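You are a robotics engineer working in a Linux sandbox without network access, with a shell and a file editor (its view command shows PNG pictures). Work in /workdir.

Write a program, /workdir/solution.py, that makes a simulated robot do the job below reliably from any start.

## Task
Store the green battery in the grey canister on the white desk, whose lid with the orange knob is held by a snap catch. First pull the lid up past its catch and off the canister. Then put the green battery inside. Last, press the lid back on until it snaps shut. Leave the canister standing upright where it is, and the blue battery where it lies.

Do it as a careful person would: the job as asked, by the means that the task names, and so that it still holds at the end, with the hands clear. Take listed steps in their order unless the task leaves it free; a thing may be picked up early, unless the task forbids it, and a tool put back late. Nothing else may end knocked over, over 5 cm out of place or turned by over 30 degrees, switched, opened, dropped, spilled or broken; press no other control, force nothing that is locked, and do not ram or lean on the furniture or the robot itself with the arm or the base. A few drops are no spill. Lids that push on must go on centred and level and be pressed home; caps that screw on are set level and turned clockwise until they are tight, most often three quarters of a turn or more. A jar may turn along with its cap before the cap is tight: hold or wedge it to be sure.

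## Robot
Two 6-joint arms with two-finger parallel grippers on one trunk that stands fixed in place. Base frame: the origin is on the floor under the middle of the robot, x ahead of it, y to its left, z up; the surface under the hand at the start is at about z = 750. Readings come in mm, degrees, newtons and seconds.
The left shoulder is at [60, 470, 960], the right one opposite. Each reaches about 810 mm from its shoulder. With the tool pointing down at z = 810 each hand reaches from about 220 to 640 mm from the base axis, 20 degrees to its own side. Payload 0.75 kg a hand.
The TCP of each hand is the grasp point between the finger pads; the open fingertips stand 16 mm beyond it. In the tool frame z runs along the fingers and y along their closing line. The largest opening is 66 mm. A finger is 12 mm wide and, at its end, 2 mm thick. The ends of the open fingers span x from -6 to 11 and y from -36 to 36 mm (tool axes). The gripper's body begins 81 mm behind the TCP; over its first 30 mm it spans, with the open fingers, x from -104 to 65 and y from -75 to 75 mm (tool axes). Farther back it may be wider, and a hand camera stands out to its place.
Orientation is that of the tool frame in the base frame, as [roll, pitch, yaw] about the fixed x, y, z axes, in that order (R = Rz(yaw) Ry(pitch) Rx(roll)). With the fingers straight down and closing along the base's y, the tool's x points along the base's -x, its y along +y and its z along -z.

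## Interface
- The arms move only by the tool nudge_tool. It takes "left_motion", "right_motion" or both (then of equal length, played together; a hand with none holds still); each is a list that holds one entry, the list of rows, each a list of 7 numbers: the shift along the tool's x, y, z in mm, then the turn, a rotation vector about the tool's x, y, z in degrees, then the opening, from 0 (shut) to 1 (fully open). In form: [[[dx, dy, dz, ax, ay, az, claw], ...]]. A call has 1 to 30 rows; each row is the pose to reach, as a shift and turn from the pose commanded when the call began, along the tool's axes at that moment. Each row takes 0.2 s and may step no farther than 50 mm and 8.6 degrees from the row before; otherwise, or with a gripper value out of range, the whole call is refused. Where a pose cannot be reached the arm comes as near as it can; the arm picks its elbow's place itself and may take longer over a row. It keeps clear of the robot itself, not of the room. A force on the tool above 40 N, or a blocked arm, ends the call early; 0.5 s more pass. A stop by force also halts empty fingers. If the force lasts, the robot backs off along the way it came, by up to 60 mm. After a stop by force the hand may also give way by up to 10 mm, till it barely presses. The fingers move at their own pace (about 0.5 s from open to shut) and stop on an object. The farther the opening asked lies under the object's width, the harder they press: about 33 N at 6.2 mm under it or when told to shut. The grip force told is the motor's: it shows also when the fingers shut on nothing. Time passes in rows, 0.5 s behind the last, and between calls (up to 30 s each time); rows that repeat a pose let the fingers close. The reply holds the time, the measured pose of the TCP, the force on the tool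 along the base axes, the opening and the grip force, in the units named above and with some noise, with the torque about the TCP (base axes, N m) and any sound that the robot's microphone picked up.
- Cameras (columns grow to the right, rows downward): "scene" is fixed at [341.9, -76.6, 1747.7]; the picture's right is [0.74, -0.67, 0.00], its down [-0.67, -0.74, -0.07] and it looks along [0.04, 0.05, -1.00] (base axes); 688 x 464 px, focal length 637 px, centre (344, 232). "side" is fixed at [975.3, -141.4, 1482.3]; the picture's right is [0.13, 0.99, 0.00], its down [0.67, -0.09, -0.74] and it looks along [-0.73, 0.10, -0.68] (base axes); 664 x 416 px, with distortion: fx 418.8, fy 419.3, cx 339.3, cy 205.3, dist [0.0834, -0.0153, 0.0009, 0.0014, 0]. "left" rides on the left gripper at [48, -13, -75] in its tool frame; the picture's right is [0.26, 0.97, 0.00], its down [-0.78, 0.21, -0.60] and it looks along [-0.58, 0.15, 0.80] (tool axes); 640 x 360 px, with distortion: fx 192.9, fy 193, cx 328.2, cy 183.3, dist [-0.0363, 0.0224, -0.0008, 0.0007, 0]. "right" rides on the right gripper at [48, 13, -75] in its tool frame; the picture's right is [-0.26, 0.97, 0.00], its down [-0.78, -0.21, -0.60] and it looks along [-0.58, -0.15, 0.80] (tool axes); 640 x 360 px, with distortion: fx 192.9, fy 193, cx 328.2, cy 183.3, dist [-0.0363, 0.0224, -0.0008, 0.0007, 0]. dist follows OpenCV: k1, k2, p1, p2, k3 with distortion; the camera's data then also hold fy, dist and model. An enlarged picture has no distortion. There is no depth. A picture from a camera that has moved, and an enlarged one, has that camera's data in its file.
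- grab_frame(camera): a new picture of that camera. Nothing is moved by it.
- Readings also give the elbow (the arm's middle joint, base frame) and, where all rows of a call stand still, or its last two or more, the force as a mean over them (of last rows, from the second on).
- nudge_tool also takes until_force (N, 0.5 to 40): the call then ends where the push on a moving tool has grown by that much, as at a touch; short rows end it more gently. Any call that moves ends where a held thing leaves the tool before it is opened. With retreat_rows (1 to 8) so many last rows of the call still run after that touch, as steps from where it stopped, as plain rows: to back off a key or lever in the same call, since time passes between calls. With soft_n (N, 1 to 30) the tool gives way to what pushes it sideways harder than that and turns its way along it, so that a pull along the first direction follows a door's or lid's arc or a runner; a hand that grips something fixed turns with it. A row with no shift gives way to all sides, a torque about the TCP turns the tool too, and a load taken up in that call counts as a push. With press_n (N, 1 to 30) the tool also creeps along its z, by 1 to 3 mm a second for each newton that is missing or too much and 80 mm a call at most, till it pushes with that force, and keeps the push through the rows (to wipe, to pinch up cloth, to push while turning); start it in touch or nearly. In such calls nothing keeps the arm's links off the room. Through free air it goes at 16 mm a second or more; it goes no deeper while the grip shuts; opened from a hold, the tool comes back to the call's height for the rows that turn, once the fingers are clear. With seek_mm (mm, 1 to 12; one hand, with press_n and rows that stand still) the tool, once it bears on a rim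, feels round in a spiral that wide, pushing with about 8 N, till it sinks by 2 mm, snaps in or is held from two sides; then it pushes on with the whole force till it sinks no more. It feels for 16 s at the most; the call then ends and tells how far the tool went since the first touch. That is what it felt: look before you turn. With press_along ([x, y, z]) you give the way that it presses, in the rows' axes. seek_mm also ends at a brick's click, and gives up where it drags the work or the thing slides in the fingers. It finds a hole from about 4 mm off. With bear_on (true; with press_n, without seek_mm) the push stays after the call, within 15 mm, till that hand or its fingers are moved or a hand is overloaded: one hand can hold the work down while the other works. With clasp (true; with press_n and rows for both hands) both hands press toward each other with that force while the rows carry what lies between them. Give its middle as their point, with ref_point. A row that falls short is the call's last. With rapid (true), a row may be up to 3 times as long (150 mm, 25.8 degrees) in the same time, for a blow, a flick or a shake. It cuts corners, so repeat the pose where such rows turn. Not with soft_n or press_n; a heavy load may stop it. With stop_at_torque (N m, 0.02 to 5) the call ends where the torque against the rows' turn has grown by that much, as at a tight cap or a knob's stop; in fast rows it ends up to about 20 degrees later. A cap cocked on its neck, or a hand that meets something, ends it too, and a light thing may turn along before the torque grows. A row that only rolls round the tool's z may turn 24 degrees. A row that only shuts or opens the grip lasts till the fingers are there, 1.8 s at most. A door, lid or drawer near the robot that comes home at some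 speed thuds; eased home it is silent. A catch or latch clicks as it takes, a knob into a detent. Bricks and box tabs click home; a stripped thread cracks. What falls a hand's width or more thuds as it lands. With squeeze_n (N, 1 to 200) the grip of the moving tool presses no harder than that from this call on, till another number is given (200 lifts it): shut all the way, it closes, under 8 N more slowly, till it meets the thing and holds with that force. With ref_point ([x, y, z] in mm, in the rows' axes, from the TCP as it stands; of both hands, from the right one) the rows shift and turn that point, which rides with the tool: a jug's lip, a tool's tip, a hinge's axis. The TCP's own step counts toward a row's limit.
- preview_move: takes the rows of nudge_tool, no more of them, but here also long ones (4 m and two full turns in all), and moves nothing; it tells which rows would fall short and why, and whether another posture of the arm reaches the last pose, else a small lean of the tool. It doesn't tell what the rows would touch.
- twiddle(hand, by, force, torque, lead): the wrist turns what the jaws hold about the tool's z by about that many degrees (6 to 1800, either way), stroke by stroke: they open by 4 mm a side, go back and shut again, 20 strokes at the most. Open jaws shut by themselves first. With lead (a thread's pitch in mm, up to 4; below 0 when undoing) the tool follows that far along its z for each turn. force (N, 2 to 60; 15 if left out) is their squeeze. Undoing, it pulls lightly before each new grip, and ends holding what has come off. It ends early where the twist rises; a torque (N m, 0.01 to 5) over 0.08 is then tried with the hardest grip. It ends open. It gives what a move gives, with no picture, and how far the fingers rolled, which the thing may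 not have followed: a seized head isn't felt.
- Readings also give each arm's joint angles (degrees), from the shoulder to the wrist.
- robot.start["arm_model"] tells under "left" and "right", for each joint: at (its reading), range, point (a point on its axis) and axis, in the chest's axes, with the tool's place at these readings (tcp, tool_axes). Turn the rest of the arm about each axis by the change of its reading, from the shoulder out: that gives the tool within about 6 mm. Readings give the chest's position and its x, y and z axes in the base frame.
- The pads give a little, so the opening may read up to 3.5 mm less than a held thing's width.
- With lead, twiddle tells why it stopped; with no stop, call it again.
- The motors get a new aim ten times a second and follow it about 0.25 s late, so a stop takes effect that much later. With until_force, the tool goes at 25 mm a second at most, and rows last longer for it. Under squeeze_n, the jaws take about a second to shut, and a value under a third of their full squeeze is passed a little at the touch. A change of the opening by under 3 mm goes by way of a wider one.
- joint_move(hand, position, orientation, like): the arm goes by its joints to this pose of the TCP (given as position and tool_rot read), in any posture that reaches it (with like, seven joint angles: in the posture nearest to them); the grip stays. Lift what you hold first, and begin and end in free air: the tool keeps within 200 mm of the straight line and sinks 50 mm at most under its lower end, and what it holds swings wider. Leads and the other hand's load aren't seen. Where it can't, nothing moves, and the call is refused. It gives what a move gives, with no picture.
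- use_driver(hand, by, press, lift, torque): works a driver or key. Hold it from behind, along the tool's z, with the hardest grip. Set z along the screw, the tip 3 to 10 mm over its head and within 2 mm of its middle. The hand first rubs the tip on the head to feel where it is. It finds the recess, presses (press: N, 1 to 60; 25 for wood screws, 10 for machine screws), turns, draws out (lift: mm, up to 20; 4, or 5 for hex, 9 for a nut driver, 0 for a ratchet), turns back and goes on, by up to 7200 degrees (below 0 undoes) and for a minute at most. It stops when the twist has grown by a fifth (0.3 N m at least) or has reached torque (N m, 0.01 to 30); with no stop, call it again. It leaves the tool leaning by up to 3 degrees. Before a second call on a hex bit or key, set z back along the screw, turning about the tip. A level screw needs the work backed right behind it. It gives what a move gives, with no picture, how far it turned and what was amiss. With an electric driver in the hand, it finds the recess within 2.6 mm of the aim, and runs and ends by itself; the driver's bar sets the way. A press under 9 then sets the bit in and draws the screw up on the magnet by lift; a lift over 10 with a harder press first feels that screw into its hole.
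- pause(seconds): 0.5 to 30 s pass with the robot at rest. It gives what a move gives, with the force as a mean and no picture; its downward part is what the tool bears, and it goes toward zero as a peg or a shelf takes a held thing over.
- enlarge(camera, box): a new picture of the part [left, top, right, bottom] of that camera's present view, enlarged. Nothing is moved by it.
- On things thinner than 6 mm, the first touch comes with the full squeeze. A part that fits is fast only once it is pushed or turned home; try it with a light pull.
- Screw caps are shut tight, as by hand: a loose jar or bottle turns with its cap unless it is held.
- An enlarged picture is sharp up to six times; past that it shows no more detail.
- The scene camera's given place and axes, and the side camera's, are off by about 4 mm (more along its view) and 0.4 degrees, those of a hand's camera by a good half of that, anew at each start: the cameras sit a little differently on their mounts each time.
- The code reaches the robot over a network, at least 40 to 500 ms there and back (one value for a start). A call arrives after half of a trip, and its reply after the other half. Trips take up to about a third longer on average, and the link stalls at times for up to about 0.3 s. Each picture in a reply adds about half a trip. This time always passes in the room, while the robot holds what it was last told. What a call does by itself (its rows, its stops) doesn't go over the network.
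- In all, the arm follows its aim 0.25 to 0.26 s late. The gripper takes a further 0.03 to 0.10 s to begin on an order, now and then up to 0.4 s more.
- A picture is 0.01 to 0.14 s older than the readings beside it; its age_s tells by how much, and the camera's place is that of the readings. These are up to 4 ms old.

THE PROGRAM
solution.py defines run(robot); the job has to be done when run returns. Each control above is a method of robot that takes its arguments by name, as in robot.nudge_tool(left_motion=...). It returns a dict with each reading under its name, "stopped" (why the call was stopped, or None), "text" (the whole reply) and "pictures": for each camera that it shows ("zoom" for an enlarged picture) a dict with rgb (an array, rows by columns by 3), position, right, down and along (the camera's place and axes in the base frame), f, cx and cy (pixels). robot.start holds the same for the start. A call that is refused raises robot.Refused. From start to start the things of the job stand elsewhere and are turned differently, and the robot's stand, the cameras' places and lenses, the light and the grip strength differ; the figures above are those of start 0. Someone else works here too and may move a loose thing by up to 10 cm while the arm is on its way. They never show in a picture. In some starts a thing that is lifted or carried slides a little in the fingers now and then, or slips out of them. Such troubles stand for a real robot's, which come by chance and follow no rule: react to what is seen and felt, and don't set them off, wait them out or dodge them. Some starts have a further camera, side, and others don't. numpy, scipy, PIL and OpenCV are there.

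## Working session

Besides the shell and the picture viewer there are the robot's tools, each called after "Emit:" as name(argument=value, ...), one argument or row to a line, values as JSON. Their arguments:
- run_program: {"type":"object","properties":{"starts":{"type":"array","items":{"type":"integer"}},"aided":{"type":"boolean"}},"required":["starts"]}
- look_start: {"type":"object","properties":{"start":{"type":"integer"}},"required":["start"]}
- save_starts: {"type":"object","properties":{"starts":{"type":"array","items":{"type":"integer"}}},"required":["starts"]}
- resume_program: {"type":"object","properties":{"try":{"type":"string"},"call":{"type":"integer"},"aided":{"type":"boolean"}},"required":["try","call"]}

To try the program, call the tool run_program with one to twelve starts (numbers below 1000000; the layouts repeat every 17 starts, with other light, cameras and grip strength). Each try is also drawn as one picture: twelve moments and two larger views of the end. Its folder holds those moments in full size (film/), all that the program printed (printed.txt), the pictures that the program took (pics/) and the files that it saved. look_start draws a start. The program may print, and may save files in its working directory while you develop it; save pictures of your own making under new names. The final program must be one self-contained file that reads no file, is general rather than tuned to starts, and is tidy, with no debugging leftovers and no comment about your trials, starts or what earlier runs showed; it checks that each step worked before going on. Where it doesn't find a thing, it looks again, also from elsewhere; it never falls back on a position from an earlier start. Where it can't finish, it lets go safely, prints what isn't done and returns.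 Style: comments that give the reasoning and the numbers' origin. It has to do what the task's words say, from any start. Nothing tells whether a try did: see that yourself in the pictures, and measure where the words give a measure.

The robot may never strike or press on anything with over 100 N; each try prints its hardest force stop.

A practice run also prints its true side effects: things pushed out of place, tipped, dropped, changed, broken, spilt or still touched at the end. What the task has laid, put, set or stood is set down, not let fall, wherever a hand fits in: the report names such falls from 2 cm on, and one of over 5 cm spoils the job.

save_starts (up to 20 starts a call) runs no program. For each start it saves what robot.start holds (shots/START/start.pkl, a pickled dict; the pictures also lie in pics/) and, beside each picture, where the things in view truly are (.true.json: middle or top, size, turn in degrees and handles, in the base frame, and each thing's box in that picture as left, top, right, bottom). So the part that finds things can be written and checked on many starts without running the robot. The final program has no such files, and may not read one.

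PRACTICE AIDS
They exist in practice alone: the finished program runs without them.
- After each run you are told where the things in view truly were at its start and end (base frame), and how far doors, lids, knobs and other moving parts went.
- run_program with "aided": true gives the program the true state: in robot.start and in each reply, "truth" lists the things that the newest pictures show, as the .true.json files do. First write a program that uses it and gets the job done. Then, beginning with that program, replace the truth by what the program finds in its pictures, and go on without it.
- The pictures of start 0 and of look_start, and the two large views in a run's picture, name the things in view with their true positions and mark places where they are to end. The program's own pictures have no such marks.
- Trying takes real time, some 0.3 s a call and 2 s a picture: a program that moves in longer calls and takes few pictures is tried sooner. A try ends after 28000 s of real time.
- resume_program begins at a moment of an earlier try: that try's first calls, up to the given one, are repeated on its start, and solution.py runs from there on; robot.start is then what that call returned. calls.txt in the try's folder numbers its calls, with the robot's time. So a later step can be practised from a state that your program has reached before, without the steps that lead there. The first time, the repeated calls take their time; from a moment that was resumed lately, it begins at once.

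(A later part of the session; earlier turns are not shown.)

Emit:
run_program(
  starts=[540011,543012,546013,549014,552015,555016,558017,561018,564019,567020,570021,573022],
  aided=false,
)

```text
start 540011: the program ran to its end; ended at 184 s after 127 calls; force stops 0; side effects: none; picture: runs/046_start540011/film.png
truly, at the start (base frame, mm): canister middle [469.0, 57.0, 817.0], turned -174.0 degrees; aa battery middle [582.0, 136.0, 757.0], turned 134.0 degrees; lid middle [469.0, 57.0, 893.0], turned -174.0 degrees; aa battery middle [337.0, -166.0, 757.0], turned -45.0 degrees
truly, at the end (base frame, mm): canister middle [466.0, 64.0, 817.0], turned -172.0 degrees; aa battery middle [458.0, 67.0, 761.0], turned 135.0 degrees; aa battery middle [337.0, -166.0, 757.0], turned -45.0 degrees; lid middle [466.0, 64.0, 893.0], turned -174.0 degrees
Done: the green battery is in the canister and the lid has snapped shut.

start 543012: the program ran to its end; ended at 218 s after 164 calls; force stops 0; side effects: none; picture: runs/046_start543012/film.png
truly, at the start (base frame, mm): canister middle [327.0, -106.0, 817.0], turned 113.0 degrees; aa battery middle [452.0, -33.0, 757.0], turned -112.0 degrees; lid middle [327.0, -106.0, 893.0], turned 113.0 degrees; aa battery middle [258.0, -244.0, 757.0], turned -45.0 degrees
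truly, at the end (base frame, mm): canister middle [327.0, -103.0, 817.0], turned 114.0 degrees; aa battery middle [329.0, -108.0, 761.0], turned 60.0 degrees; lid middle [327.0, -103.0, 893.0], turned 114.0 degrees; aa battery middle [258.0, -244.0, 757.0], turned -45.0 degrees
Done: the green battery is in the canister and the lid has snapped shut.

start 546013: the program ran to its end; ended at 159 s after 124 calls; force stops 0; side effects: none; picture: runs/046_start546013/film.png
truly, at the start (base frame, mm): canister middle [352.0, -74.0, 817.0], turned -139.0 degrees; aa battery middle [521.0, -68.0, 757.0], turned 31.0 degrees; lid middle [352.0, -74.0, 893.0], turned -139.0 degrees; aa battery middle [358.0, -318.0, 757.0], turned -45.0 degrees
truly, at the end (base frame, mm): canister middle [354.0, -70.0, 817.0], turned -138.0 degrees; aa battery middle [361.0, -65.0, 761.0], turned 49.0 degrees; lid middle [354.0, -70.0, 893.0], turned -139.0 degrees; aa battery middle [358.0, -318.0, 757.0], turned -45.0 degrees
truly, parts that move: ctrl key slides from 0 (shut) to 2 (open) mm: -0 at the start, -0 to -0 on the way, -0 at the end; shift key slides from 0 (shut) to 2 (open) mm: -0 at the start, -0 to -0 on the way, -0 at the end; caps key slides from 0 (shut) to 2 (open) mm: -0 at the start, -0 to -0 on the way, -0 at the end; tab key slides from 0 (shut) to 2 (open) mm: -0 at the start, -0 to -0 on the way, -0 at the end; esc key slides from 0 (shut) to 2 (open) mm: -0 at the start, -0 to -0 on the way, -0 at the end; alt key slides from 0 (shut) to 2 (open) mm: -0 at the start, -0 to -0 on the way, -0 at the end; letter a key slides from 0 (shut) to 2 (open) mm: -0 at the start, -0 to -0 on the way, -0 at the end; one key slides from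 0 (shut) to 2 (open) mm: -0 at the start, -0 to -0 on the way, -0 at the end
Done: the green battery is in the canister and the lid has snapped shut.

start 549014: the program ran to its end; ended at 223 s after 170 calls; force stops 0; side effects: none; picture: runs/046_start549014/film.png
truly, at the start (base frame, mm): canister middle [358.0, -113.0, 817.0], turned -139.0 degrees; aa battery middle [632.0, -138.0, 757.0], turned -7.0 degrees; lid middle [358.0, -113.0, 893.0], turned -139.0 degrees; aa battery middle [353.0, -243.0, 757.0], turned -45.0 degrees
truly, at the end (base frame, mm): canister middle [356.0, -105.0, 817.0], turned -135.0 degrees; lid middle [356.0, -105.0, 893.0], turned -140.0 degrees; aa battery middle [353.0, -243.0, 757.0], turned -45.0 degrees
truly, parts that move: ctrl key slides from 0 (shut) to 2 (open) mm: -0 at the start, -0 to -0 on the way, -0 at the end; shift key slides from 0 (shut) to 2 (open) mm: -0 at the start, -0 to -0 on the way, -0 at the end; caps key slides from 0 (shut) to 2 (open) mm: -0 at the start, -0 to -0 on the way, -0 at the end; tab key slides from 0 (shut) to 2 (open) mm: -0 at the start, -0 to -0 on the way, -0 at the end; alt key slides from 0 (shut) to 2 (open) mm: -0 at the start, -0 to -0 on the way, -0 at the end; esc key slides from 0 (shut) to 2 (open) mm: -0 at the start, -0 to -0 on the way, -0 at the end; letter z key slides from 0 (shut) to 2 (open) mm: -0 at the start, -0 to -0 on the way, -0 at the end; letter a key slides from 0 (shut) to 2 (open) mm: -0 at the start, -0 to -0 on the way, -0 at the end
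Trouble: the right arm's move ended early: the battery slipped out of the fingers.
Trouble: the green battery does not show in the canister.
Done: the green battery is in the canister and the lid has snapped shut.

start 552015: the program ran to its end; ended at 391 s after 263 calls; force stops 0; side effects: none; picture: runs/046_start552015/film.png
truly, at the start (base frame, mm): canister middle [294.0, -86.0, 817.0], turned -98.0 degrees; aa battery middle [488.0, -18.0, 757.0], turned -169.0 degrees; lid middle [294.0, -86.0, 893.0], turned -98.0 degrees; aa battery middle [267.0, -235.0, 757.0], turned -45.0 degrees
truly, at the end (base frame, mm): canister middle [294.0, -87.0, 817.0], turned -98.0 degrees; aa battery middle [297.0, -80.0, 761.0], turned -123.0 degrees; aa battery middle [267.0, -235.0, 757.0], turned -45.0 degrees; lid middle [428.0, -246.0, 772.0], turned -69.0 degrees
truly, parts that move: ctrl key slides from 0 (shut) to 2 (open) mm: -0 at the start, -0 to -0 on the way, -0 at the end; caps key slides from 0 (shut) to 2 (open) mm: -0 at the start, -0 to -0 on the way, -0 at the end; shift key slides from 0 (shut) to 2 (open) mm: -0 at the start, -0 to -0 on the way, -0 at the end; tab key slides from 0 (shut) to 2 (open) mm: -0 at the start, -0 to -0 on the way, -0 at the end; esc key slides from 0 (shut) to 2 (open) mm: -0 at the start, -0 to -0 on the way, -0 at the end
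Trouble: the right arm's move ended early: the lid slipped out of the fingers.
Trouble: no camera shows the lid.
Trouble: no camera shows the lid.
Trouble: no camera shows the lid.
Trouble: no camera shows the lid.
Trouble: no camera shows the lid.
Trouble: no camera shows the lid.
Trouble: no camera shows the lid.
Not done: the lid is not snapped back on.

start 555016: the program ran to its end; ended at 273 s after 151 calls; force stops 0; side effects: none; picture: runs/046_start555016/film.png
truly, at the start (base frame, mm): canister middle [433.0, -62.0, 817.0], turned -67.0 degrees; aa battery middle [592.0, -67.0, 757.0], turned -172.0 degrees; lid middle [433.0, -62.0, 893.0], turned -67.0 degrees; aa battery middle [259.0, -290.0, 757.0], turned -45.0 degrees
truly, at the end (base frame, mm): canister middle [437.0, -62.0, 817.0], turned -65.0 degrees; aa battery middle [440.0, -53.0, 761.0], turned -125.0 degrees; aa battery middle [259.0, -290.0, 757.0], turned -45.0 degrees; lid middle [437.0, -62.0, 893.0], turned -67.0 degrees
truly, parts that move: ctrl key slides from 0 (shut) to 2 (open) mm: -0 at the start, -0 to -0 on the way, -0 at the end; shift key slides from 0 (shut) to 2 (open) mm: -0 at the start, -0 to -0 on the way, -0 at the end; caps key slides from 0 (shut) to 2 (open) mm: -0 at the start, -0 to -0 on the way, -0 at the end; tab key slides from 0 (shut) to 2 (open) mm: -0 at the start, -0 to -0 on the way, -0 at the end; esc key slides from 0 (shut) to 2 (open) mm: -0 at the start, -0 to -0 on the way, -0 at the end; one key slides from 0 (shut) to 2 (open) mm: -0 at the start, -0 to -0 on the way, -0 at the end; letter q key slides from 0 (shut) to 2 (open) mm: -0 at the start, -0 to -0 on the way, -0 at the end; letter a key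 slides from 0 (shut) to 2 (open) mm: -0 at the start, -0 to -0 on the way, -0 at the end
Done: the green battery is in the canister and the lid has snapped shut.

start 558017: the program ran to its end; ended at 172 s after 129 calls; force stops 0; side effects: none; picture: runs/046_start558017/film.png
truly, at the start (base frame, mm): canister middle [315.0, -18.0, 817.0], turned -149.0 degrees; aa battery middle [557.0, 107.0, 757.0], turned -113.0 degrees; lid middle [315.0, -18.0, 893.0], turned -149.0 degrees; aa battery middle [202.0, -163.0, 757.0], turned -45.0 degrees
truly, at the end (base frame, mm): canister middle [316.0, -14.0, 817.0], turned -149.0 degrees; aa battery middle [317.0, -14.0, 761.0], turned -68.0 degrees; aa battery middle [202.0, -163.0, 757.0], turned -45.0 degrees; lid middle [316.0, -14.0, 893.0], turned -148.0 degrees
Done: the green battery is in the canister and the lid has snapped shut.

start 561018: the program ran to its end; ended at 205 s after 152 calls; force stops 0; side effects: none; picture: runs/046_start561018/film.png
truly, at the start (base frame, mm): canister middle [294.0, -88.0, 817.0], turned 63.0 degrees; aa battery middle [521.0, 36.0, 757.0], turned -81.0 degrees; lid middle [294.0, -88.0, 893.0], turned 63.0 degrees; aa battery middle [231.0, -192.0, 757.0], turned -45.0 degrees
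truly, at the end (base frame, mm): canister middle [296.0, -84.0, 817.0], turned 63.0 degrees; aa battery middle [296.0, -85.0, 761.0], turned 60.0 degrees; lid middle [296.0, -84.0, 893.0], turned 63.0 degrees; aa battery middle [231.0, -192.0, 757.0], turned -45.0 degrees
Trouble: the right arm's move ended early: the battery slipped out of the fingers.
Done: the green battery is in the canister and the lid has snapped shut.

start 564019: the program ran to its end; ended at 183 s after 120 calls; force stops 0; side effects: none; picture: runs/046_start564019/film.png
truly, at the start (base frame, mm): canister middle [261.0, -76.0, 817.0], turned -109.0 degrees; aa battery middle [494.0, 74.0, 757.0], turned 52.0 degrees; lid middle [261.0, -76.0, 893.0], turned -109.0 degrees; aa battery middle [211.0, -171.0, 757.0], turned -45.0 degrees
truly, at the end (base frame, mm): canister middle [263.0, -73.0, 817.0], turned -108.0 degrees; aa battery middle [263.0, -69.0, 761.0], turned 61.0 degrees; lid middle [263.0, -73.0, 893.0], turned -108.0 degrees; aa battery middle [211.0, -171.0, 757.0], turned -45.0 degrees
Done: the green battery is in the canister and the lid has snapped shut.

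start 567020: the program ran to its end; ended at 226 s after 148 calls; force stops 0; side effects: none; picture: runs/046_start567020/film.png
truly, at the start (base frame, mm): canister middle [296.0, -7.0, 817.0], turned -35.0 degrees; aa battery middle [587.0, -41.0, 757.0], turned 15.0 degrees; lid middle [296.0, -7.0, 893.0], turned -35.0 degrees; aa battery middle [246.0, -207.0, 757.0], turned -45.0 degrees
truly, at the end (base frame, mm): canister middle [297.0, -3.0, 817.0], turned -34.0 degrees; aa battery middle [293.0, -11.0, 761.0], turned 65.0 degrees; aa battery middle [246.0, -207.0, 757.0], turned -45.0 degrees; lid middle [297.0, -3.0, 893.0], turned -35.0 degrees
Trouble: the right arm's move ended early: the battery slipped out of the fingers.
Done: the green battery is in the canister and the lid has snapped shut.

start 570021: the program ran to its end; ended at 171 s after 122 calls; force stops 0; side effects: none; picture: runs/046_start570021/film.png
truly, at the start (base frame, mm): canister middle [333.0, 5.0, 817.0], turned -14.0 degrees; aa battery middle [496.0, -79.0, 757.0], turned -124.0 degrees; lid middle [333.0, 5.0, 893.0], turned -14.0 degrees; aa battery middle [293.0, -209.0, 757.0], turned -45.0 degrees
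truly, at the end (base frame, mm): canister middle [335.0, 4.0, 817.0], turned -14.0 degrees; aa battery middle [331.0, -5.0, 761.0], turned -111.0 degrees; aa battery middle [293.0, -209.0, 757.0], turned -45.0 degrees; lid middle [335.0, 4.0, 893.0], turned -13.0 degrees
Done: the green battery is in the canister and the lid has snapped shut.

start 573022: the program ran to its end; ended at 191 s after 129 calls; force stops 0; side effects: none; picture: runs/046_start573022/film.png
truly, at the start (base frame, mm): canister middle [236.0, 65.0, 817.0], turned -177.0 degrees; aa battery middle [308.0, 289.0, 757.0], turned 76.0 degrees; lid middle [236.0, 65.0, 893.0], turned -177.0 degrees
truly, at the end (base frame, mm): canister middle [237.0, 62.0, 817.0], turned -177.0 degrees; aa battery middle [240.0, 61.0, 761.0], turned 112.0 degrees; lid middle [237.0, 62.0, 893.0], turned -176.0 degrees
truly, parts that move: ctrl key slides from 0 (shut) to 2 (open) mm: -0 at the start, -0 to -0 on the way, -0 at the end; shift key slides from 0 (shut) to 2 (open) mm: -0 at the start, -0 to -0 on the way, -0 at the end; caps key slides from 0 (shut) to 2 (open) mm: -0 at the start, -0 to -0 on the way, -0 at the end; tab key slides from 0 (shut) to 2 (open) mm: -0 at the start, -0 to -0 on the way, -0 at the end; esc key slides from 0 (shut) to 2 (open) mm: -0 at the start, -0 to -0 on the way, -0 at the end
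Done: the green battery is in the canister and the lid has snapped shut.
```

```bash
cd /workdir; ls runs | tail -15; cat runs/046_start549014/printed.txt; echo ------; cat runs/046_start552015/printed.txt
```

```text
045_start531008
045_start534009
045_start537010
046_start540011
046_start543012
046_start546013
046_start549014
046_start552015
046_start555016
046_start558017
046_start561018
046_start564019
046_start567020
046_start570021
046_start573022
Trouble: the right arm's move ended early: the battery slipped out of the fingers.
Trouble: the green battery does not show in the canister.
Done: the green battery is in the canister and the lid has snapped shut.
------
Trouble: the right arm's move ended early: the lid slipped out of the fingers.
Trouble: no camera shows the lid.
Trouble: no camera shows the lid.
Trouble: no camera shows the lid.
Trouble: no camera shows the lid.
Trouble: no camera shows the lid.
Trouble: no camera shows the lid.
Trouble: no camera shows the lid.
Not done: the lid is not snapped back on.
```

View /workdir/runs/046_start549014/film.png

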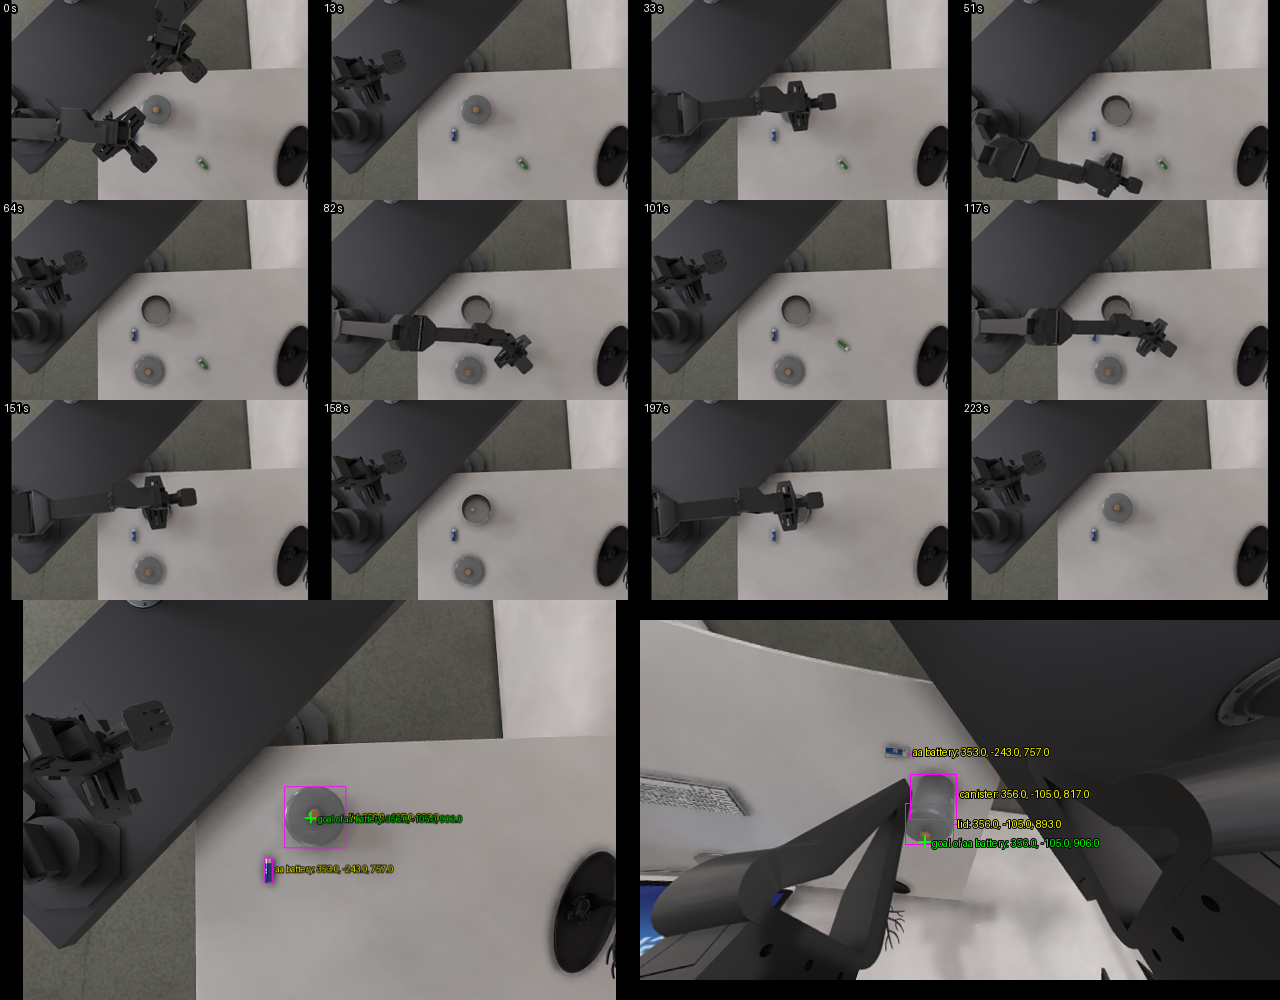

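View /workdir/runs/046_start552015/film.png

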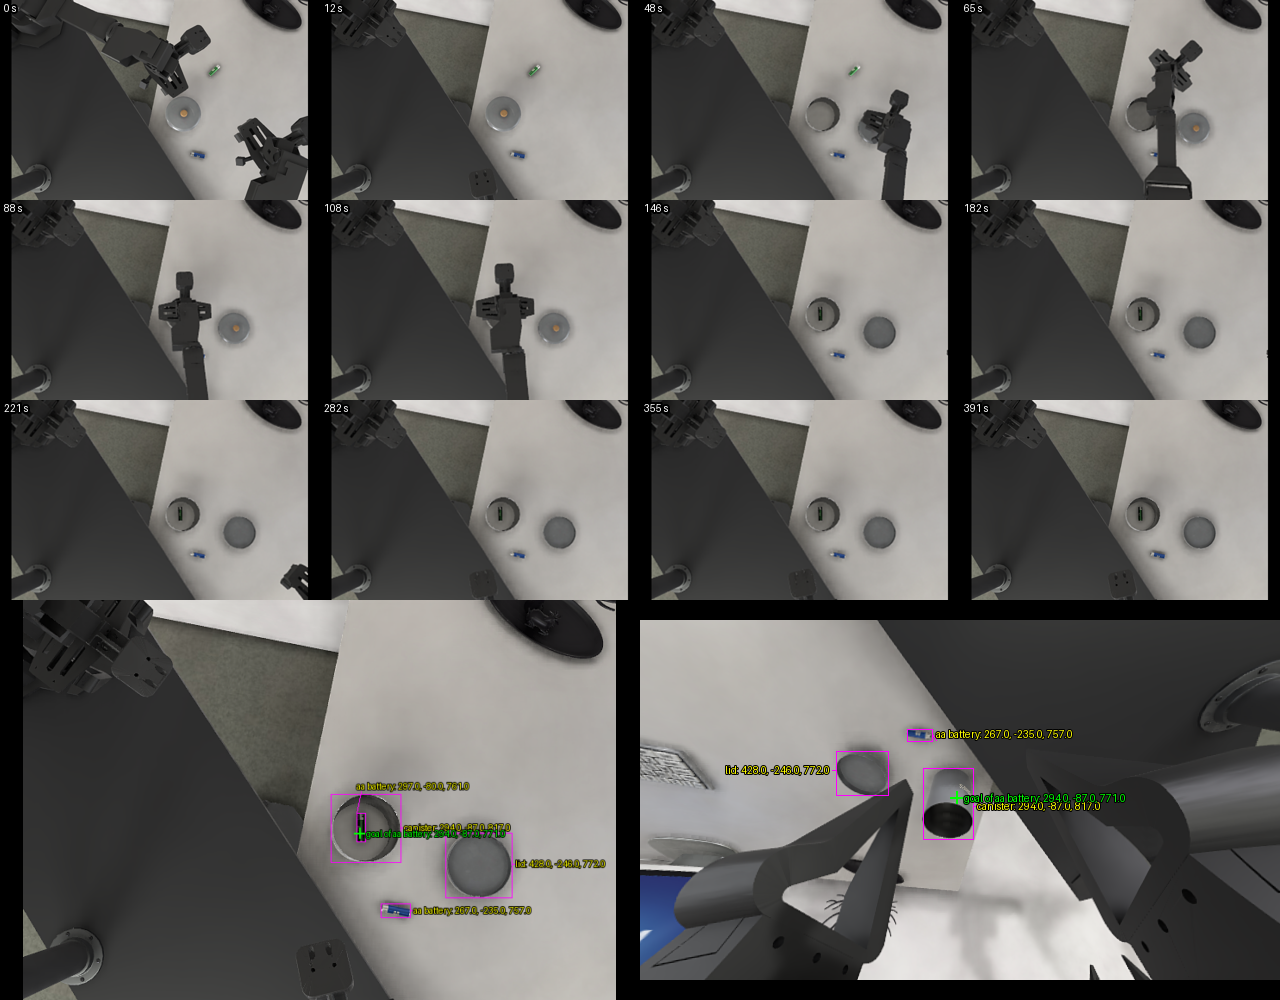

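```bash
cd /workdir; ls runs/046_start549014 runs/046_start549014/film runs/046_start549014/pics | head -120; tail -60 runs/046_start549014/calls.txt | cut -c1-150
```

```text
runs/046_start549014:
calls.txt
film
film.png
pics
printed.txt
solution.py

runs/046_start549014/film:
00_0s.png
01_13s.png
02_33s.png
03_51s.png
04_64s.png
05_82s.png
06_101s.png
07_117s.png
08_151s.png
09_158s.png
10_197s.png
11_223s.png

runs/046_start549014/pics:
000_left.json
000_left.png
000_right.json
000_right.png
000_scene.json
000_scene.png
000_side.json
000_side.png
006_scene.json
006_scene.png
007_zoom.json
007_zoom.png
008_scene.json
008_scene.png
009_scene.json
009_scene.png
011_right.json
011_right.png
014_zoom.json
014_zoom.png
015_right.json
015_right.png
016_zoom.json
016_zoom.png
018_zoom.json
018_zoom.png
026_zoom.json
026_zoom.png
030_zoom.json
030_zoom.png
032_zoom.json
032_zoom.png
033_zoom.json
033_zoom.png
035_zoom.json
035_zoom.png
038_zoom.json
038_zoom.png
057_scene.json
057_scene.png
058_zoom.json
058_zoom.png
059_zoom.json
059_zoom.png
060_zoom.json
060_zoom.png
061_scene.json
061_scene.png
065_zoom.json
065_zoom.png
066_right.json
066_right.png
067_zoom.json
067_zoom.png
071_zoom.json
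071_zoom.png
083_zoom.json
083_zoom.png
090_scene.json
090_scene.png
091_zoom.json
091_zoom.png
092_zoom.json
092_zoom.png
093_zoom.json
093_zoom.png
094_scene.json
094_scene.png
098_zoom.json
098_zoom.png
099_right.json
099_right.png
100_zoom.json
100_zoom.png
103_zoom.json
103_zoom.png
116_zoom.json
116_zoom.png
119_zoom.json
119_zoom.png
120_zoom.json
120_zoom.png
121_zoom.json
121_zoom.png
123_zoom.json
123_zoom.png
125_zoom.json
125_zoom.png
133_zoom.json
133_zoom.png
137_scene.json
137_scene.png
138_zoom.json
138_zoom.png
139_zoom.json
139_zoom.png
140_zoom.json
111 146.1 s nudge_tool
112 148.2 s nudge_tool
113 148.3 s enlarge
114 150.9 s nudge_tool
115 156.1 s nudge_tool
116 156.2 s grab_frame
117 156.5 s enlarge
118 156.8 s enlarge
119 157.3 s enlarge
120 157.6 s grab_frame
121 157.9 s grab_frame
122 158.1 s grab_frame
123 158.4 s enlarge
124 158.8 s enlarge
125 159.3 s enlarge
126 165.1 s nudge_tool
127 165.2 s enlarge
128 165.6 s enlarge
129 166.0 s enlarge
130 167.2 s nudge_tool
131 167.4 s enlarge
132 172.8 s nudge_tool
133 172.9 s enlarge
134 173.2 s grab_frame
135 173.4 s enlarge
136 175.0 s nudge_tool
137 175.1 s enlarge
138 176.8 s nudge_tool
139 177.6 s nudge_tool
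140 178.5 s nudge_tool
141 179.3 s nudge_tool
142 180.1 s nudge_tool
143 181.4 s nudge_tool
144 181.5 s enlarge
145 184.1 s nudge_tool
146 186.6 s nudge_tool
147 186.7 s enlarge
148 190.3 s nudge_tool
149 190.4 s enlarge
150 190.7 s enlarge
151 194.1 s nudge_tool
152 194.2 s enlarge
153 196.6 s nudge_tool
154 197.4 s nudge_tool
155 198.3 s nudge_tool
156 200.7 s nudge_tool
157 202.4 s nudge_tool
158 203.8 s nudge_tool
159 205.1 s nudge_tool
160 206.3 s nudge_tool
161 207.5 s nudge_tool
162 207.7 s enlarge
163 208.7 s nudge_tool
164 210.7 s nudge_tool
165 212.0 s nudge_tool
166 213.0 s nudge_tool
167 214.1 s nudge_tool
168 216.9 s nudge_tool
169 217.1 s enlarge
170 222.6 s nudge_tool
```

```bash
cd /workdir; cat src/0_head.py src/4_job.py
```

```text
"""Store the green battery in the grey canister and snap its lid back on.

The scene camera says roughly where things are.  The arms' readings are off by
millimetres and degrees, so every grip and every placing is aimed with the
hand's own camera, by fitting the outline of a known shape to its picture.
Lengths are in mm, angles in degrees, forces in N.
"""
import contextlib
import itertools

import cv2
import numpy as np
from scipy import ndimage
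from scipy.signal import fftconvolve
from scipy.spatial.transform import Rotation

# Sizes of the things, measured in enlarged pictures.
DESK_Z = 750.0
CAN_RADIUS, CAN_HEIGHT = 53.0, 135.0
RIM_RADIUS = 52.0                 # the sharp edge that the mouth shows
RIM_Z, FLOOR_Z = DESK_Z + CAN_HEIGHT, DESK_Z + 4.0
LID_RADIUS, LID_HEIGHT = 56.0, 44.0
SKIRT = 11.3                      # a shut lid's lower edge lies this far under the rim
KNOB_Z = 36.5                     # widest part of the knob, over the lid's lower edge
LID_PROFILE = [(54.6, 0.3), (54.5, 14.8), (54.0, 16.5), (52.5, 18.1), (50.1, 19.5), (42.1, 21.4)]
KNOB_PROFILE = [(9.1, 33.4), (10.2, 34.8), (10.7, 36.4), (10.5, 38.3), (9.9, 40.2), (9.1, 41.6), (7.7, 42.5)]
CELL_RADIUS, CELL_LENGTH = 7.0, 49.2   # an AA battery ("cell" in the code), without its button
CELL_Z = DESK_Z + CELL_RADIUS
SLEEVE = (-23.4, 14.6)            # its coloured part, from its middle; the rest is a silver cap

# The gripper in the tool frame, from its data sheet and its outline in pictures.
OPEN = 66.0
TIP_Z = 16.0
TIP_X = (-1.3, 8.1)               # the straight end of a finger

UP = np.array([0.0, 0.0, 1.0])
FINGERS_DOWN = np.diag([-1.0, 1.0, -1.0])


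class Trouble(Exception):
    """A step did not work; the job looks again and retries."""


# ---------------------------------------------------------------- geometry

def turn(vector):
    return Rotation.from_rotvec(np.asarray(vector, float), degrees=True).as_matrix()


def turn_vector(matrix):
    return Rotation.from_matrix(matrix).as_rotvec(degrees=True)


def about_y(angle):
    c, s = np.cos(np.radians(angle)), np.sin(np.radians(angle))
    return np.array([[c, 0, s], [0, 1, 0], [-s, 0, c]])


def about_z(angle):
    c, s = np.cos(np.radians(angle)), np.sin(np.radians(angle))
    return np.array([[c, -s, 0], [s, c, 0], [0, 0, 1]])


def length(vector):
    return np.linalg.norm(vector, axis=-1)


def unit(vector):
    return vector / np.maximum(length(vector), 1e-9)[..., None]


def heading(vector):
    return float(np.degrees(np.arctan2(vector[1], vector[0])))


def wrap(angle):
    return (angle + 180.0) % 360.0 - 180.0


def angle_between(a, b):
    return float(np.degrees(np.arctan2(length(np.cross(a, b)), np.dot(a, b))))


def swing(a, b):
    """The smallest rotation that takes direction a to direction b."""
    return turn(unit(np.cross(a, b)) * angle_between(a, b))


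def at_height(point, z):
    return np.array([point[0], point[1], z])


def leaning(yaw, lean):
    """Tool axes with the fingers leaning from straight down toward `yaw`, hand camera trailing."""
    return about_z(yaw) @ about_y(-lean) @ FINGERS_DOWN


class Pose:
    """A place p and axes R (columns)."""

    def __init__(self, p, R=np.eye(3)):
        self.p, self.R = np.array(p, float), np.array(R, float)

    def __matmul__(self, other):
        return Pose(self.apply(other.p), self.R @ other.R)

    def apply(self, points):
        return np.asarray(points, float) @ self.R.T + self.p

    def inverse(self):
        return Pose(-self.R.T @ self.p, self.R.T)

    def shifted(self, vector):
        return Pose(self.p + vector, self.R)

    @property
    def axis(self):
        return self.R[:, 2]


def pose_with(point, place, R):
    """The tool pose of axes R that has the tool's `point` at `place`."""
    return Pose(place - R @ point, R)


# ---------------------------------------------------------------- the job

NEAR = 35.0       # cameras and arms differ by less; a thing found farther off has been moved


def need(found, what):
    if found is None:
        raise Trouble(f"the hand camera does not show {what}")
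    return found


def lid_hull(lid, margin):
    return lid.apply(lathe([(LID_RADIUS + margin, 0), (LID_RADIUS + margin, 18)], 32))


class Job:
    """The steps of the job.  Each starts with empty hands and a fresh look, so each can be begun again."""

    def __init__(self, robot):
        self.robot = robot
        self.sounds = []
        self.arms = [Arm(robot, side, self.sounds) for side in ("left", "right")]
        self.cameras = [Camera(robot, name) for name in ("scene", "side") if name in robot.start["pictures"]]
        self.room = Room(self.arms)
        self.lid_arm = self.spot = None   # which arm lays the lid aside, and where
        self.grip = None                  # the grip on the battery
        self.regrips = 2                  # so often a battery held too shallowly is laid back and taken anew
        self.let_go_inside = False
        for arm in self.arms:
            arm.resync()

    # Getting about and finding things

    def travel(self, arm, goal):
        if arm.slack(goal) < LEAST_SLACK or not arm.allows(arm.solve(goal), 1.5):
            raise Trouble(f"the {arm.side} arm does not reach {np.round(goal.p)}")
        self.park(self.room.other(arm))
        arm.sweep(self.room.way(arm, arm.solve(goal)))

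    def park(self, *arms):
        for arm in arms:
            if np.abs(arm.aim - arm.rest).max() > 3:
                arm.claw = 1.0
                arm.sweep(self.room.way(arm, arm.rest))

    def set_down(self, arm, goal, opening):
        """A place that does not take the load is struck off the map."""
        try:
            return arm.set_down(goal, opening)
        finally:
            if arm.cargo:
                self.room.desk.rule_out(goal.apply(arm.held.p))

    def lookouts(self):
        """Take the hands' cameras from place to place, 400 mm over the desk: near and far, inward and ahead."""
        first = self.arms[0] if self.room.can is None else self.room.nearer_arm()
        for arm in (first, self.room.other(first)):
            self.park(self.room.other(arm))
            arm.claw = 1.0
            for base, pitch in ((55, 97), (55, 65), (15, 65), (15, 97)):
                arm.sweep(self.room.way(arm, arm.signs * [base, 0.0, 85, 0, pitch, 0]))
                yield arm

    def search(self, what, finder, eyes=None):
        """Try one camera after another; unless told otherwise, the fixed ones and then the hands'."""
        for eye in eyes or itertools.chain(self.cameras, self.lookouts()):
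            found = finder(eye)
            if found:
                return found
        raise Trouble(f"no camera shows {what}")

    def spot_lid(self, eye):
        """Only its size in an enlarged picture tells whether the lid is on the canister or on the desk."""
        heights = [RIM_Z - SKIRT] if self.room.can is None else [RIM_Z - SKIRT, DESK_Z]
        views = (eye.look(lid_hull(guess, 30)) for guess in find_knobs(eye.look(), heights))
        return next(filter(None, (find_lid(view, heights, 5.0, 5.0) for view in views)), None)

    def spot_rim(self, eye):
        rim = Pose(self.room.can)
        for span in (130, 20):                        # things get moved by up to 100 mm
            near = at_height(rim.p, RIM_Z)
            view = eye.look(near + lathe([(RIM_RADIUS + span, 0)], 16))
            view.hide(lid_hull(self.room.lid, 6))     # it is as round as the rim
            rim = find_rim(view, near, span, 3.0)
            if not rim:
                break
        return rim

    def spot_cell(self, eye):
        """The green battery if it shows on the desk; notes the blue one too."""
        room, view = self.room, eye.look()
        room.blue = find_cell(view, "blue", room.can) or room.blue
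        cell = find_cell(view, "green", room.green.p if room.green else room.can)
        return cell if cell and CAN_RADIUS < length((cell.p - room.can)[:2]) < 600 else None

    def survey(self):
        """Park the arms and find the lid and the canister anew; tell whether the lid lies on it."""
        room = self.room
        self.park(*self.arms)
        lid = self.search("the lid", self.spot_lid).p
        covered = lid[2] > DESK_Z + CAN_HEIGHT / 2
        room.lid = Pose(at_height(lid, RIM_Z - SKIRT if covered else DESK_Z))     # a far camera misjudges heights
        room.can = at_height(lid if covered else self.search("the canister", self.spot_rim).p, RIM_Z)
        return covered

    def see_lid(self, arm, guess, shift, tilt):
        view = arm.look(lid_hull(guess, 3 * shift))
        lid = best_fit(view, lid_outline, [guess], shift, tilt) or find_lid(view, [guess.p[2]], 5.0, 8.0)
        # Seen flat on, its sides are as grey as the desk; where it is expected anyhow, less outline will do.
        return need(lid or best_fit(view, lid_outline, [guess], shift, tilt, 0.42), "the lid")

    def see_rim(self, arm, span, tilt):
        view = arm.look(self.room.can + lathe([(RIM_RADIUS + span, 0)], 16))
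        if arm.cargo == "lid":
            view.hide(lid_hull(arm.pose @ arm.held, 2))
        return need(find_rim(view, self.room.can, span, tilt), "the canister's rim")

    def see_cell(self, arm, margin, tilt):
        view = arm.look(ball(self.room.green.p, CELL_LENGTH / 2 + margin))
        cell = need(fit_cell(view, self.room.green, tilt), "the green battery")
        return arm.level(cell, unit(at_height(cell.axis, 0)))

    def measure_rim(self, arm, over):
        """Go to the pose `over(rim)` and measure from there where the rim is and how the hand is tilted."""
        room = self.room
        for _ in range(3):
            expected = room.can
            self.travel(arm, over(expected))
            room.can = need(self.spot_rim(arm), "the canister's rim").p
            room.can = arm.level(self.see_rim(arm, 12, 4.0), UP).p
            if length(room.can - expected) < NEAR:
                arm.slide(over(room.can))
                room.can = arm.level(self.see_rim(arm, 8, 2.0), UP).p
                return
        raise Trouble("the canister does not stay in one place")

    # The lid

    def take_lid(self, arm, lean):
        def over(height):
            return knob_grip(arm, room.lid.p + UP * height, lean)

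        room, expected = self.room, self.room.lid.p
        self.travel(arm, over(50))
        arm.calibrate()
        room.lid = arm.level(need(self.spot_lid(arm), "the lid"), UP)
        if length(room.lid.p - expected) > NEAR:
            raise Trouble("the lid has been moved")
        arm.claw = 44 / OPEN
        arm.slide(over(20))
        room.lid = arm.level(self.see_lid(arm, room.lid, 3.0, 2.0), UP)
        arm.slide(over(0), 5)
        arm.settle(over(0), KNOB_GRIP, (1.0, 1.2), 4)
        arm.take("lid", room.lid, (15, 24))
        room.lid = None
        self.check_held_lid(arm)

    def check_held_lid(self, arm):
        """The knob may have slid or turned in the fingers."""
        lid = self.see_lid(arm, arm.pose @ arm.held, 3.0, 4.0)
        arm.held = arm.pose.inverse() @ lid
        return lid

    def check_canister(self, arm):
        """See, with the lid in hand, that the canister stands open where it stood.

        The lid hides the rim; from 50 mm to the side that has more desk under it,
        a third of it shows.  A leaning hand's camera looks farther ahead, so that
        one also keeps back, by a millimetre a degree.
        """
        room = self.room
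        ahead, side, _ = about_z(heading(room.can - arm.shoulder)).T
        side = max(side, -side, key=lambda way: sum(room.desk.room_at(room.can + way * far) for far in (90, 130, 170)))
        self.carry_lid(arm, room.can + side * 50 - ahead * min(angle_between(arm.held.axis, -UP), 28))
        if length(self.see_rim(arm, 16, 0.001).p - room.can) > 9:         # the hand's twist accounts for 5 mm
            raise Trouble("the canister has moved")

    def carry_lid(self, arm, goal):
        """Take the lid up to 32 mm over the rim and across to over `goal`, level: if it slips out, it lands flat."""
        for place in (arm.pose.apply(arm.held.p), goal):
            arm.slide(carrying_lid(arm, at_height(place, self.room.can[2] + 32)), 14)
            with contextlib.suppress(Trouble):        # the fingers' opening tells that it is still held
                self.check_held_lid(arm)

    def lay_lid_aside(self, arm):
        self.carry_lid(arm, self.spot)
        arm.slide(carrying_lid(arm, self.spot + UP * 35), 14)
        self.room.lid = self.set_down(arm, carrying_lid(arm, self.spot), 44)
        arm.slide(arm.pose.shifted(UP * 45))

    def pull_lid(self, arm):
        self.take_lid(arm, lid_lean(arm, [self.room.can, self.spot]))
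        self.room.can = arm.pose.apply(arm.held.p) + UP * SKIRT
        arm.slide(arm.pose.shifted(UP * 30), 3)       # straight up, so that the canister is not tipped
        self.check_canister(arm)
        self.lay_lid_aside(arm)

    def take_lid_off(self):
        def free_spot(arm):
            room.desk = Desk(scene, arm.look(), [room.can, room.green.p])
            return room.lid_spot(self.arms)

        room = self.room
        if self.survey():
            room.green = self.search("the green battery", self.spot_cell)
            self.park(*self.arms)
            scene = self.cameras[0].look()
            self.lid_arm, self.spot = self.search("a free spot for the lid within reach", free_spot, self.lookouts())
            self.pull_lid(self.lid_arm)

    def seat_lid(self, arm):
        """Hook the lid's near edge over the rim, then level it and lower it.

        It has less than a millimetre of play on the rim, which is finer than the
        arm can place it.  Its hooked edge centres it from 3 mm off.
        """
        rim = self.room.can
        ahead = unit(at_height(rim - arm.shoulder, 0))

        def at(beyond, dip, tilt):
            """Its middle that far beyond the rim's, its near edge that far under the rim."""
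            sine, cosine = np.sin(np.radians(tilt)), np.cos(np.radians(tilt))
            return carrying_lid(arm, rim + ahead * beyond + UP * (RIM_RADIUS * sine - dip), UP * cosine - ahead * sine)

        arm.slide(at(-24, -10, 10), 5)
        self.check_held_lid(arm)
        arm.slide(at(-11, 5.5, 10), 3)                # a third of its edge now hangs round the rim
        arm.settle(at(-11, 5.5, 10), arm.held.p, (2.0, 1.2), 3)
        for station in ((2, 5.5, 10), (2.5, 8, 6), (3, 8, 2), (1.5, 10, 0), (0.5, 14, 0), (0.5, 17, 0)):
            if not self.latched:
                arm.slide(at(*station), 1.5)
        lid = self.check_held_lid(arm)
        # With one side of its edge on the rim it would tilt by 6 degrees or more and stay 4 mm up.
        if not self.latched and (rim[2] - lid.p[2] < SKIRT - 4 or angle_between(lid.axis, UP) > 4):
            raise Trouble("the lid does not go on")
        self.room.can = at_height(lid.p, rim[2])

    def press_lid(self, arm):
        """Press the seated lid home; tell whether the catch has taken.

        The lightest pull on the knob undoes the catch, so the fingers let go
        first and press with their tips on either side of it.  The joints give
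        by about a millimetre a newton: the last step presses with some 20 N.
        """
        seated = carrying_lid(arm, self.room.can - UP * SKIRT)
        arm.ease_off()                                # fingers that open while bearing down drag the canister along
        arm.release(36)
        for depth in range(6, 27, 4):
            arm.slide(seated.shifted(-UP * depth), 3)
            if depth >= 14 and self.latched:
                break
        arm.slide(seated.shifted(UP * 40), 5)
        return self.latched

    @property
    def latched(self):
        """The catch snaps as it takes and pops as it gives."""
        sounds = " ".join(self.sounds)
        return sounds.rfind("snap") > sounds.rfind("pop")

    def put_lid_on(self):
        room = self.room
        if self.survey():                             # after a slip or a miss: begin again from the desk
            if self.latched:
                return
            self.pull_lid(self.lid_arm)
        self.spot = at_height(room.lid.p, DESK_Z)
        places = [self.spot, room.can]
        arm = self.lid_arm = min(self.arms, key=lambda arm: (lid_lean(arm, places), -lid_slack(arm, places)))
        lean = lid_lean(arm, places)
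        # The hand's errors change with its posture, so the rim is measured from the one that will place the lid.
        self.measure_rim(arm, lambda rim: knob_grip(arm, rim + UP * 10, lean))
        skew = arm.skew
        self.take_lid(arm, lean)
        arm.slide(arm.pose.shifted(UP * 40), 5)
        arm.skew = skew
        self.check_canister(arm)
        self.seat_lid(arm)
        if not self.press_lid(arm):
            raise Trouble("the catch does not snap")
        room.lid = self.see_lid(arm, Pose(room.can - UP * SKIRT), 4.0, 2.0)

    # The battery

    def choose_grip(self, loyalty=0.0):
        self.grip = cheapest([self.room.cell_grip(self.grip, loyalty)], "the green battery lies out of reach")
        return self.grip

    def reach_cell(self):
        """Get over the battery, planning anew with each look, and ever less ready to change the plan."""
        room, self.grip = self.room, None
        self.choose_grip()
        for loyalty in (0.15, 0.6, 2.0, 6.0, 20.0):
            expected, planned = room.green.p, self.grip
            arm, above = planned.arm, planned.at(expected + UP * 40)
            arm.claw = 1.0 if room.gap(arm, above, OPEN) > 20 else planned.opening / OPEN
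            self.travel(arm, above)
            arm.calibrate()
            room.green = need(find_cell(arm.look(), "green", expected), "the green battery")
            room.green = self.see_cell(arm, 20, 6.0)
            in_place = length(room.green.p - expected) < NEAR
            if in_place:
                room.shift_surroundings(room.green.p - expected)
            if self.choose_grip(loyalty).unlike(planned) < 25 and in_place:
                return self.grip
        raise Trouble("no plan for gripping the green battery holds")

    def take_cell(self):
        room = self.room
        try:
            grip = self.reach_cell()
            arm = grip.arm
            arm.claw = grip.opening / OPEN
            arm.slide(grip.at(room.green.p + UP * 18), 6)
            arm.settle(grip.at(room.green.p + UP * 18), grip.middle, (2, 3), 2)
            room.green = self.see_cell(arm, 8, 2.0)
            arm.touch_down(grip.at(room.green.p), grip.middle, 5)
            arm.take("battery", room.green, (10.5, grip.opening - 9))
        except Trouble:
            room.missed += [self.grip] if self.grip else []
            raise
        arm.slide(grip.at(room.green.p + UP * 40), 6)
        if self.regrips and not grip.end_to_end:      # from end to end, the fingers hide too much of it
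            self.check_held_cell(arm)
        return arm

    def check_held_cell(self, arm):
        """Lay back a battery that has slid half its radius toward the fingertips: it is not fit to be carried."""
        grip = self.grip
        along = about_y(grip.lean)[:, 0]
        straight = arm.pose @ Pose(grip.middle, swing(UP, along * np.sign(along @ arm.held.axis)))
        cell = best_fit(arm.look(ball(straight.p, 40)), cell_outline, [straight, straight.shifted(-UP * 5)], 2.0, 6.0)
        if cell:
            arm.held = arm.pose.inverse() @ cell
            if grip.depth_of(arm.held) < CELL_RADIUS / 2:
                self.regrips -= 1
                self.room.green = arm.set_down(grip.at(self.room.green.p), grip.opening)
                raise Trouble("the battery has slid in the fingers")

    def lay_cell_down(self, arm, goal):
        self.travel(arm, goal.shifted(UP * 40))
        self.room.green = self.set_down(arm, goal, self.grip.opening)
        arm.slide(goal.shifted(UP * 40))

    def over_canister(self, arm):
        """Get over the mouth, high enough for a battery that hangs straight down."""
        self.measure_rim(arm, lambda rim: plunge(arm, rim, -75))

    def cell_inside(self, eye):
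        return shows_cell_inside(eye.look(self.room.can + lathe([(RIM_RADIUS + 10, 0)], 16)), self.room.can)

    def cell_stored(self):
        """A battery that does not show on the desk was let go in the canister, or may have slipped into it."""
        if self.let_go_inside or any(map(self.cell_inside, self.cameras)):
            return True
        arm = self.room.nearer_arm()
        self.over_canister(arm)
        return self.cell_inside(arm)

    def lower_cell_in(self, arm):
        room = self.room
        widest = np.array([0.0, 0.0, -50.0])          # of the fingers, which leave the mouth 5 mm all round
        self.over_canister(arm)
        arm.slide(plunge(arm, room.can, -10))
        room.can = self.see_rim(arm, 10, 0.001).p
        arm.slide(plunge(arm, room.can, 20), 6)
        arm.settle(plunge(arm, room.can, 20), widest, (1.0, 2), 3)
        arm.slide(plunge(arm, room.can, DEEPEST), 5)
        arm.settle(plunge(arm, room.can, DEEPEST), widest, (1.5, 1.5), 2)
        if arm.pose.p[2] > plunge(arm, room.can, DEEPEST).p[2] + 6:
            raise Trouble("the fingers do not get down into the canister")
        arm.release(18)                               # any wider and they would touch the wall
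        self.let_go_inside = True
        self.withdraw(arm)

    def store_cell(self):
        room = self.room
        while True:
            if self.survey():
                raise Trouble("the lid lies on the canister again")
            loose = next(filter(None, map(self.spot_cell, self.cameras)), None)
            if not loose and self.cell_stored():
                return
            room.green = loose or self.search("the green battery", self.spot_cell)
            arm, self.let_go_inside = self.take_cell(), False
            better = room.relays < 4 and room.fall(self.grip) > LONGEST_FALL and room.cell_spot(self.grip)
            if not better:
                break
            room.relays += 1
            self.lay_cell_down(arm, better)
        if self.grip.end_to_end:                      # the fingers are then wider than the canister's mouth
            raise Trouble("there is no spot where the green battery can be gripped across")
        self.lower_cell_in(arm)
        if not self.cell_inside(arm):
            raise Trouble("the green battery does not show in the canister")

    # After trouble

    def withdraw(self, arm):
        """Draw the hand straight up out of the canister, or off what it is over."""
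        can = self.room.can
        if can is not None and length((arm.pose.p - can)[:2]) < CAN_RADIUS and arm.pose.p[2] < can[2] + TIP_Z:
            middle = at_height(arm.pose.p - arm.pose.axis * (can[2] - arm.pose.p[2]), can[2])
            arm.slide(plunge(arm, middle, 10), 6)
            arm.slide(plunge(arm, middle, -70), 12)
        elif arm.pose.p[2] < RIM_Z + 90:
            raised = [arm.pose.shifted(UP * height) for height in (45, 30, 15, 0)]
            arm.slide(next((pose for pose in raised if arm.slack(pose) > LEAST_SLACK), arm.pose), 5)

    def free_hands(self):
        """Set down what is held, and get the fingers clear of everything."""
        for arm in self.arms:
            if not arm.cargo and not arm.claw and arm.opening > 3:    # shut on something, but amiss
                arm.grip(min(arm.opening + 10, OPEN))
            self.withdraw(arm)
            if arm.cargo == "lid":
                if not self.room.desk.room_at(self.spot):
                    _, self.spot = need(self.room.lid_spot([arm]), "another free spot for the lid")
                self.lay_lid_aside(arm)
            elif arm.cargo:
                self.lay_cell_down(arm, self.grip.at(self.room.green.p))


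def run(robot):
    job = Job(robot)
    steps = [(job.take_lid_off, "the lid is not off the canister"),
             (job.store_cell, "the green battery is not in the canister"),
             (job.put_lid_on, "the lid is not snapped back on"),
             (lambda: job.park(*job.arms), "the hands are not parked")]

    def attempt(step, times, troubled=False):
        for _ in range(times):
            try:
                if troubled:
                    job.free_hands()
                step()
                return True
            except (Trouble, robot.Refused) as trouble:
                print(f"Trouble: {trouble}.")
                troubled = True
        return False

    for done, (step, _) in enumerate(steps):
        if not attempt(step, 8):
            attempt(steps[-1][0], 3, troubled=True)
            print("Not done: " + "; ".join(words for _, words in steps[done:max(done + 1, 3)]) + ".")
            return
    print("Done: the green battery is in the canister and the lid has snapped shut.")
```

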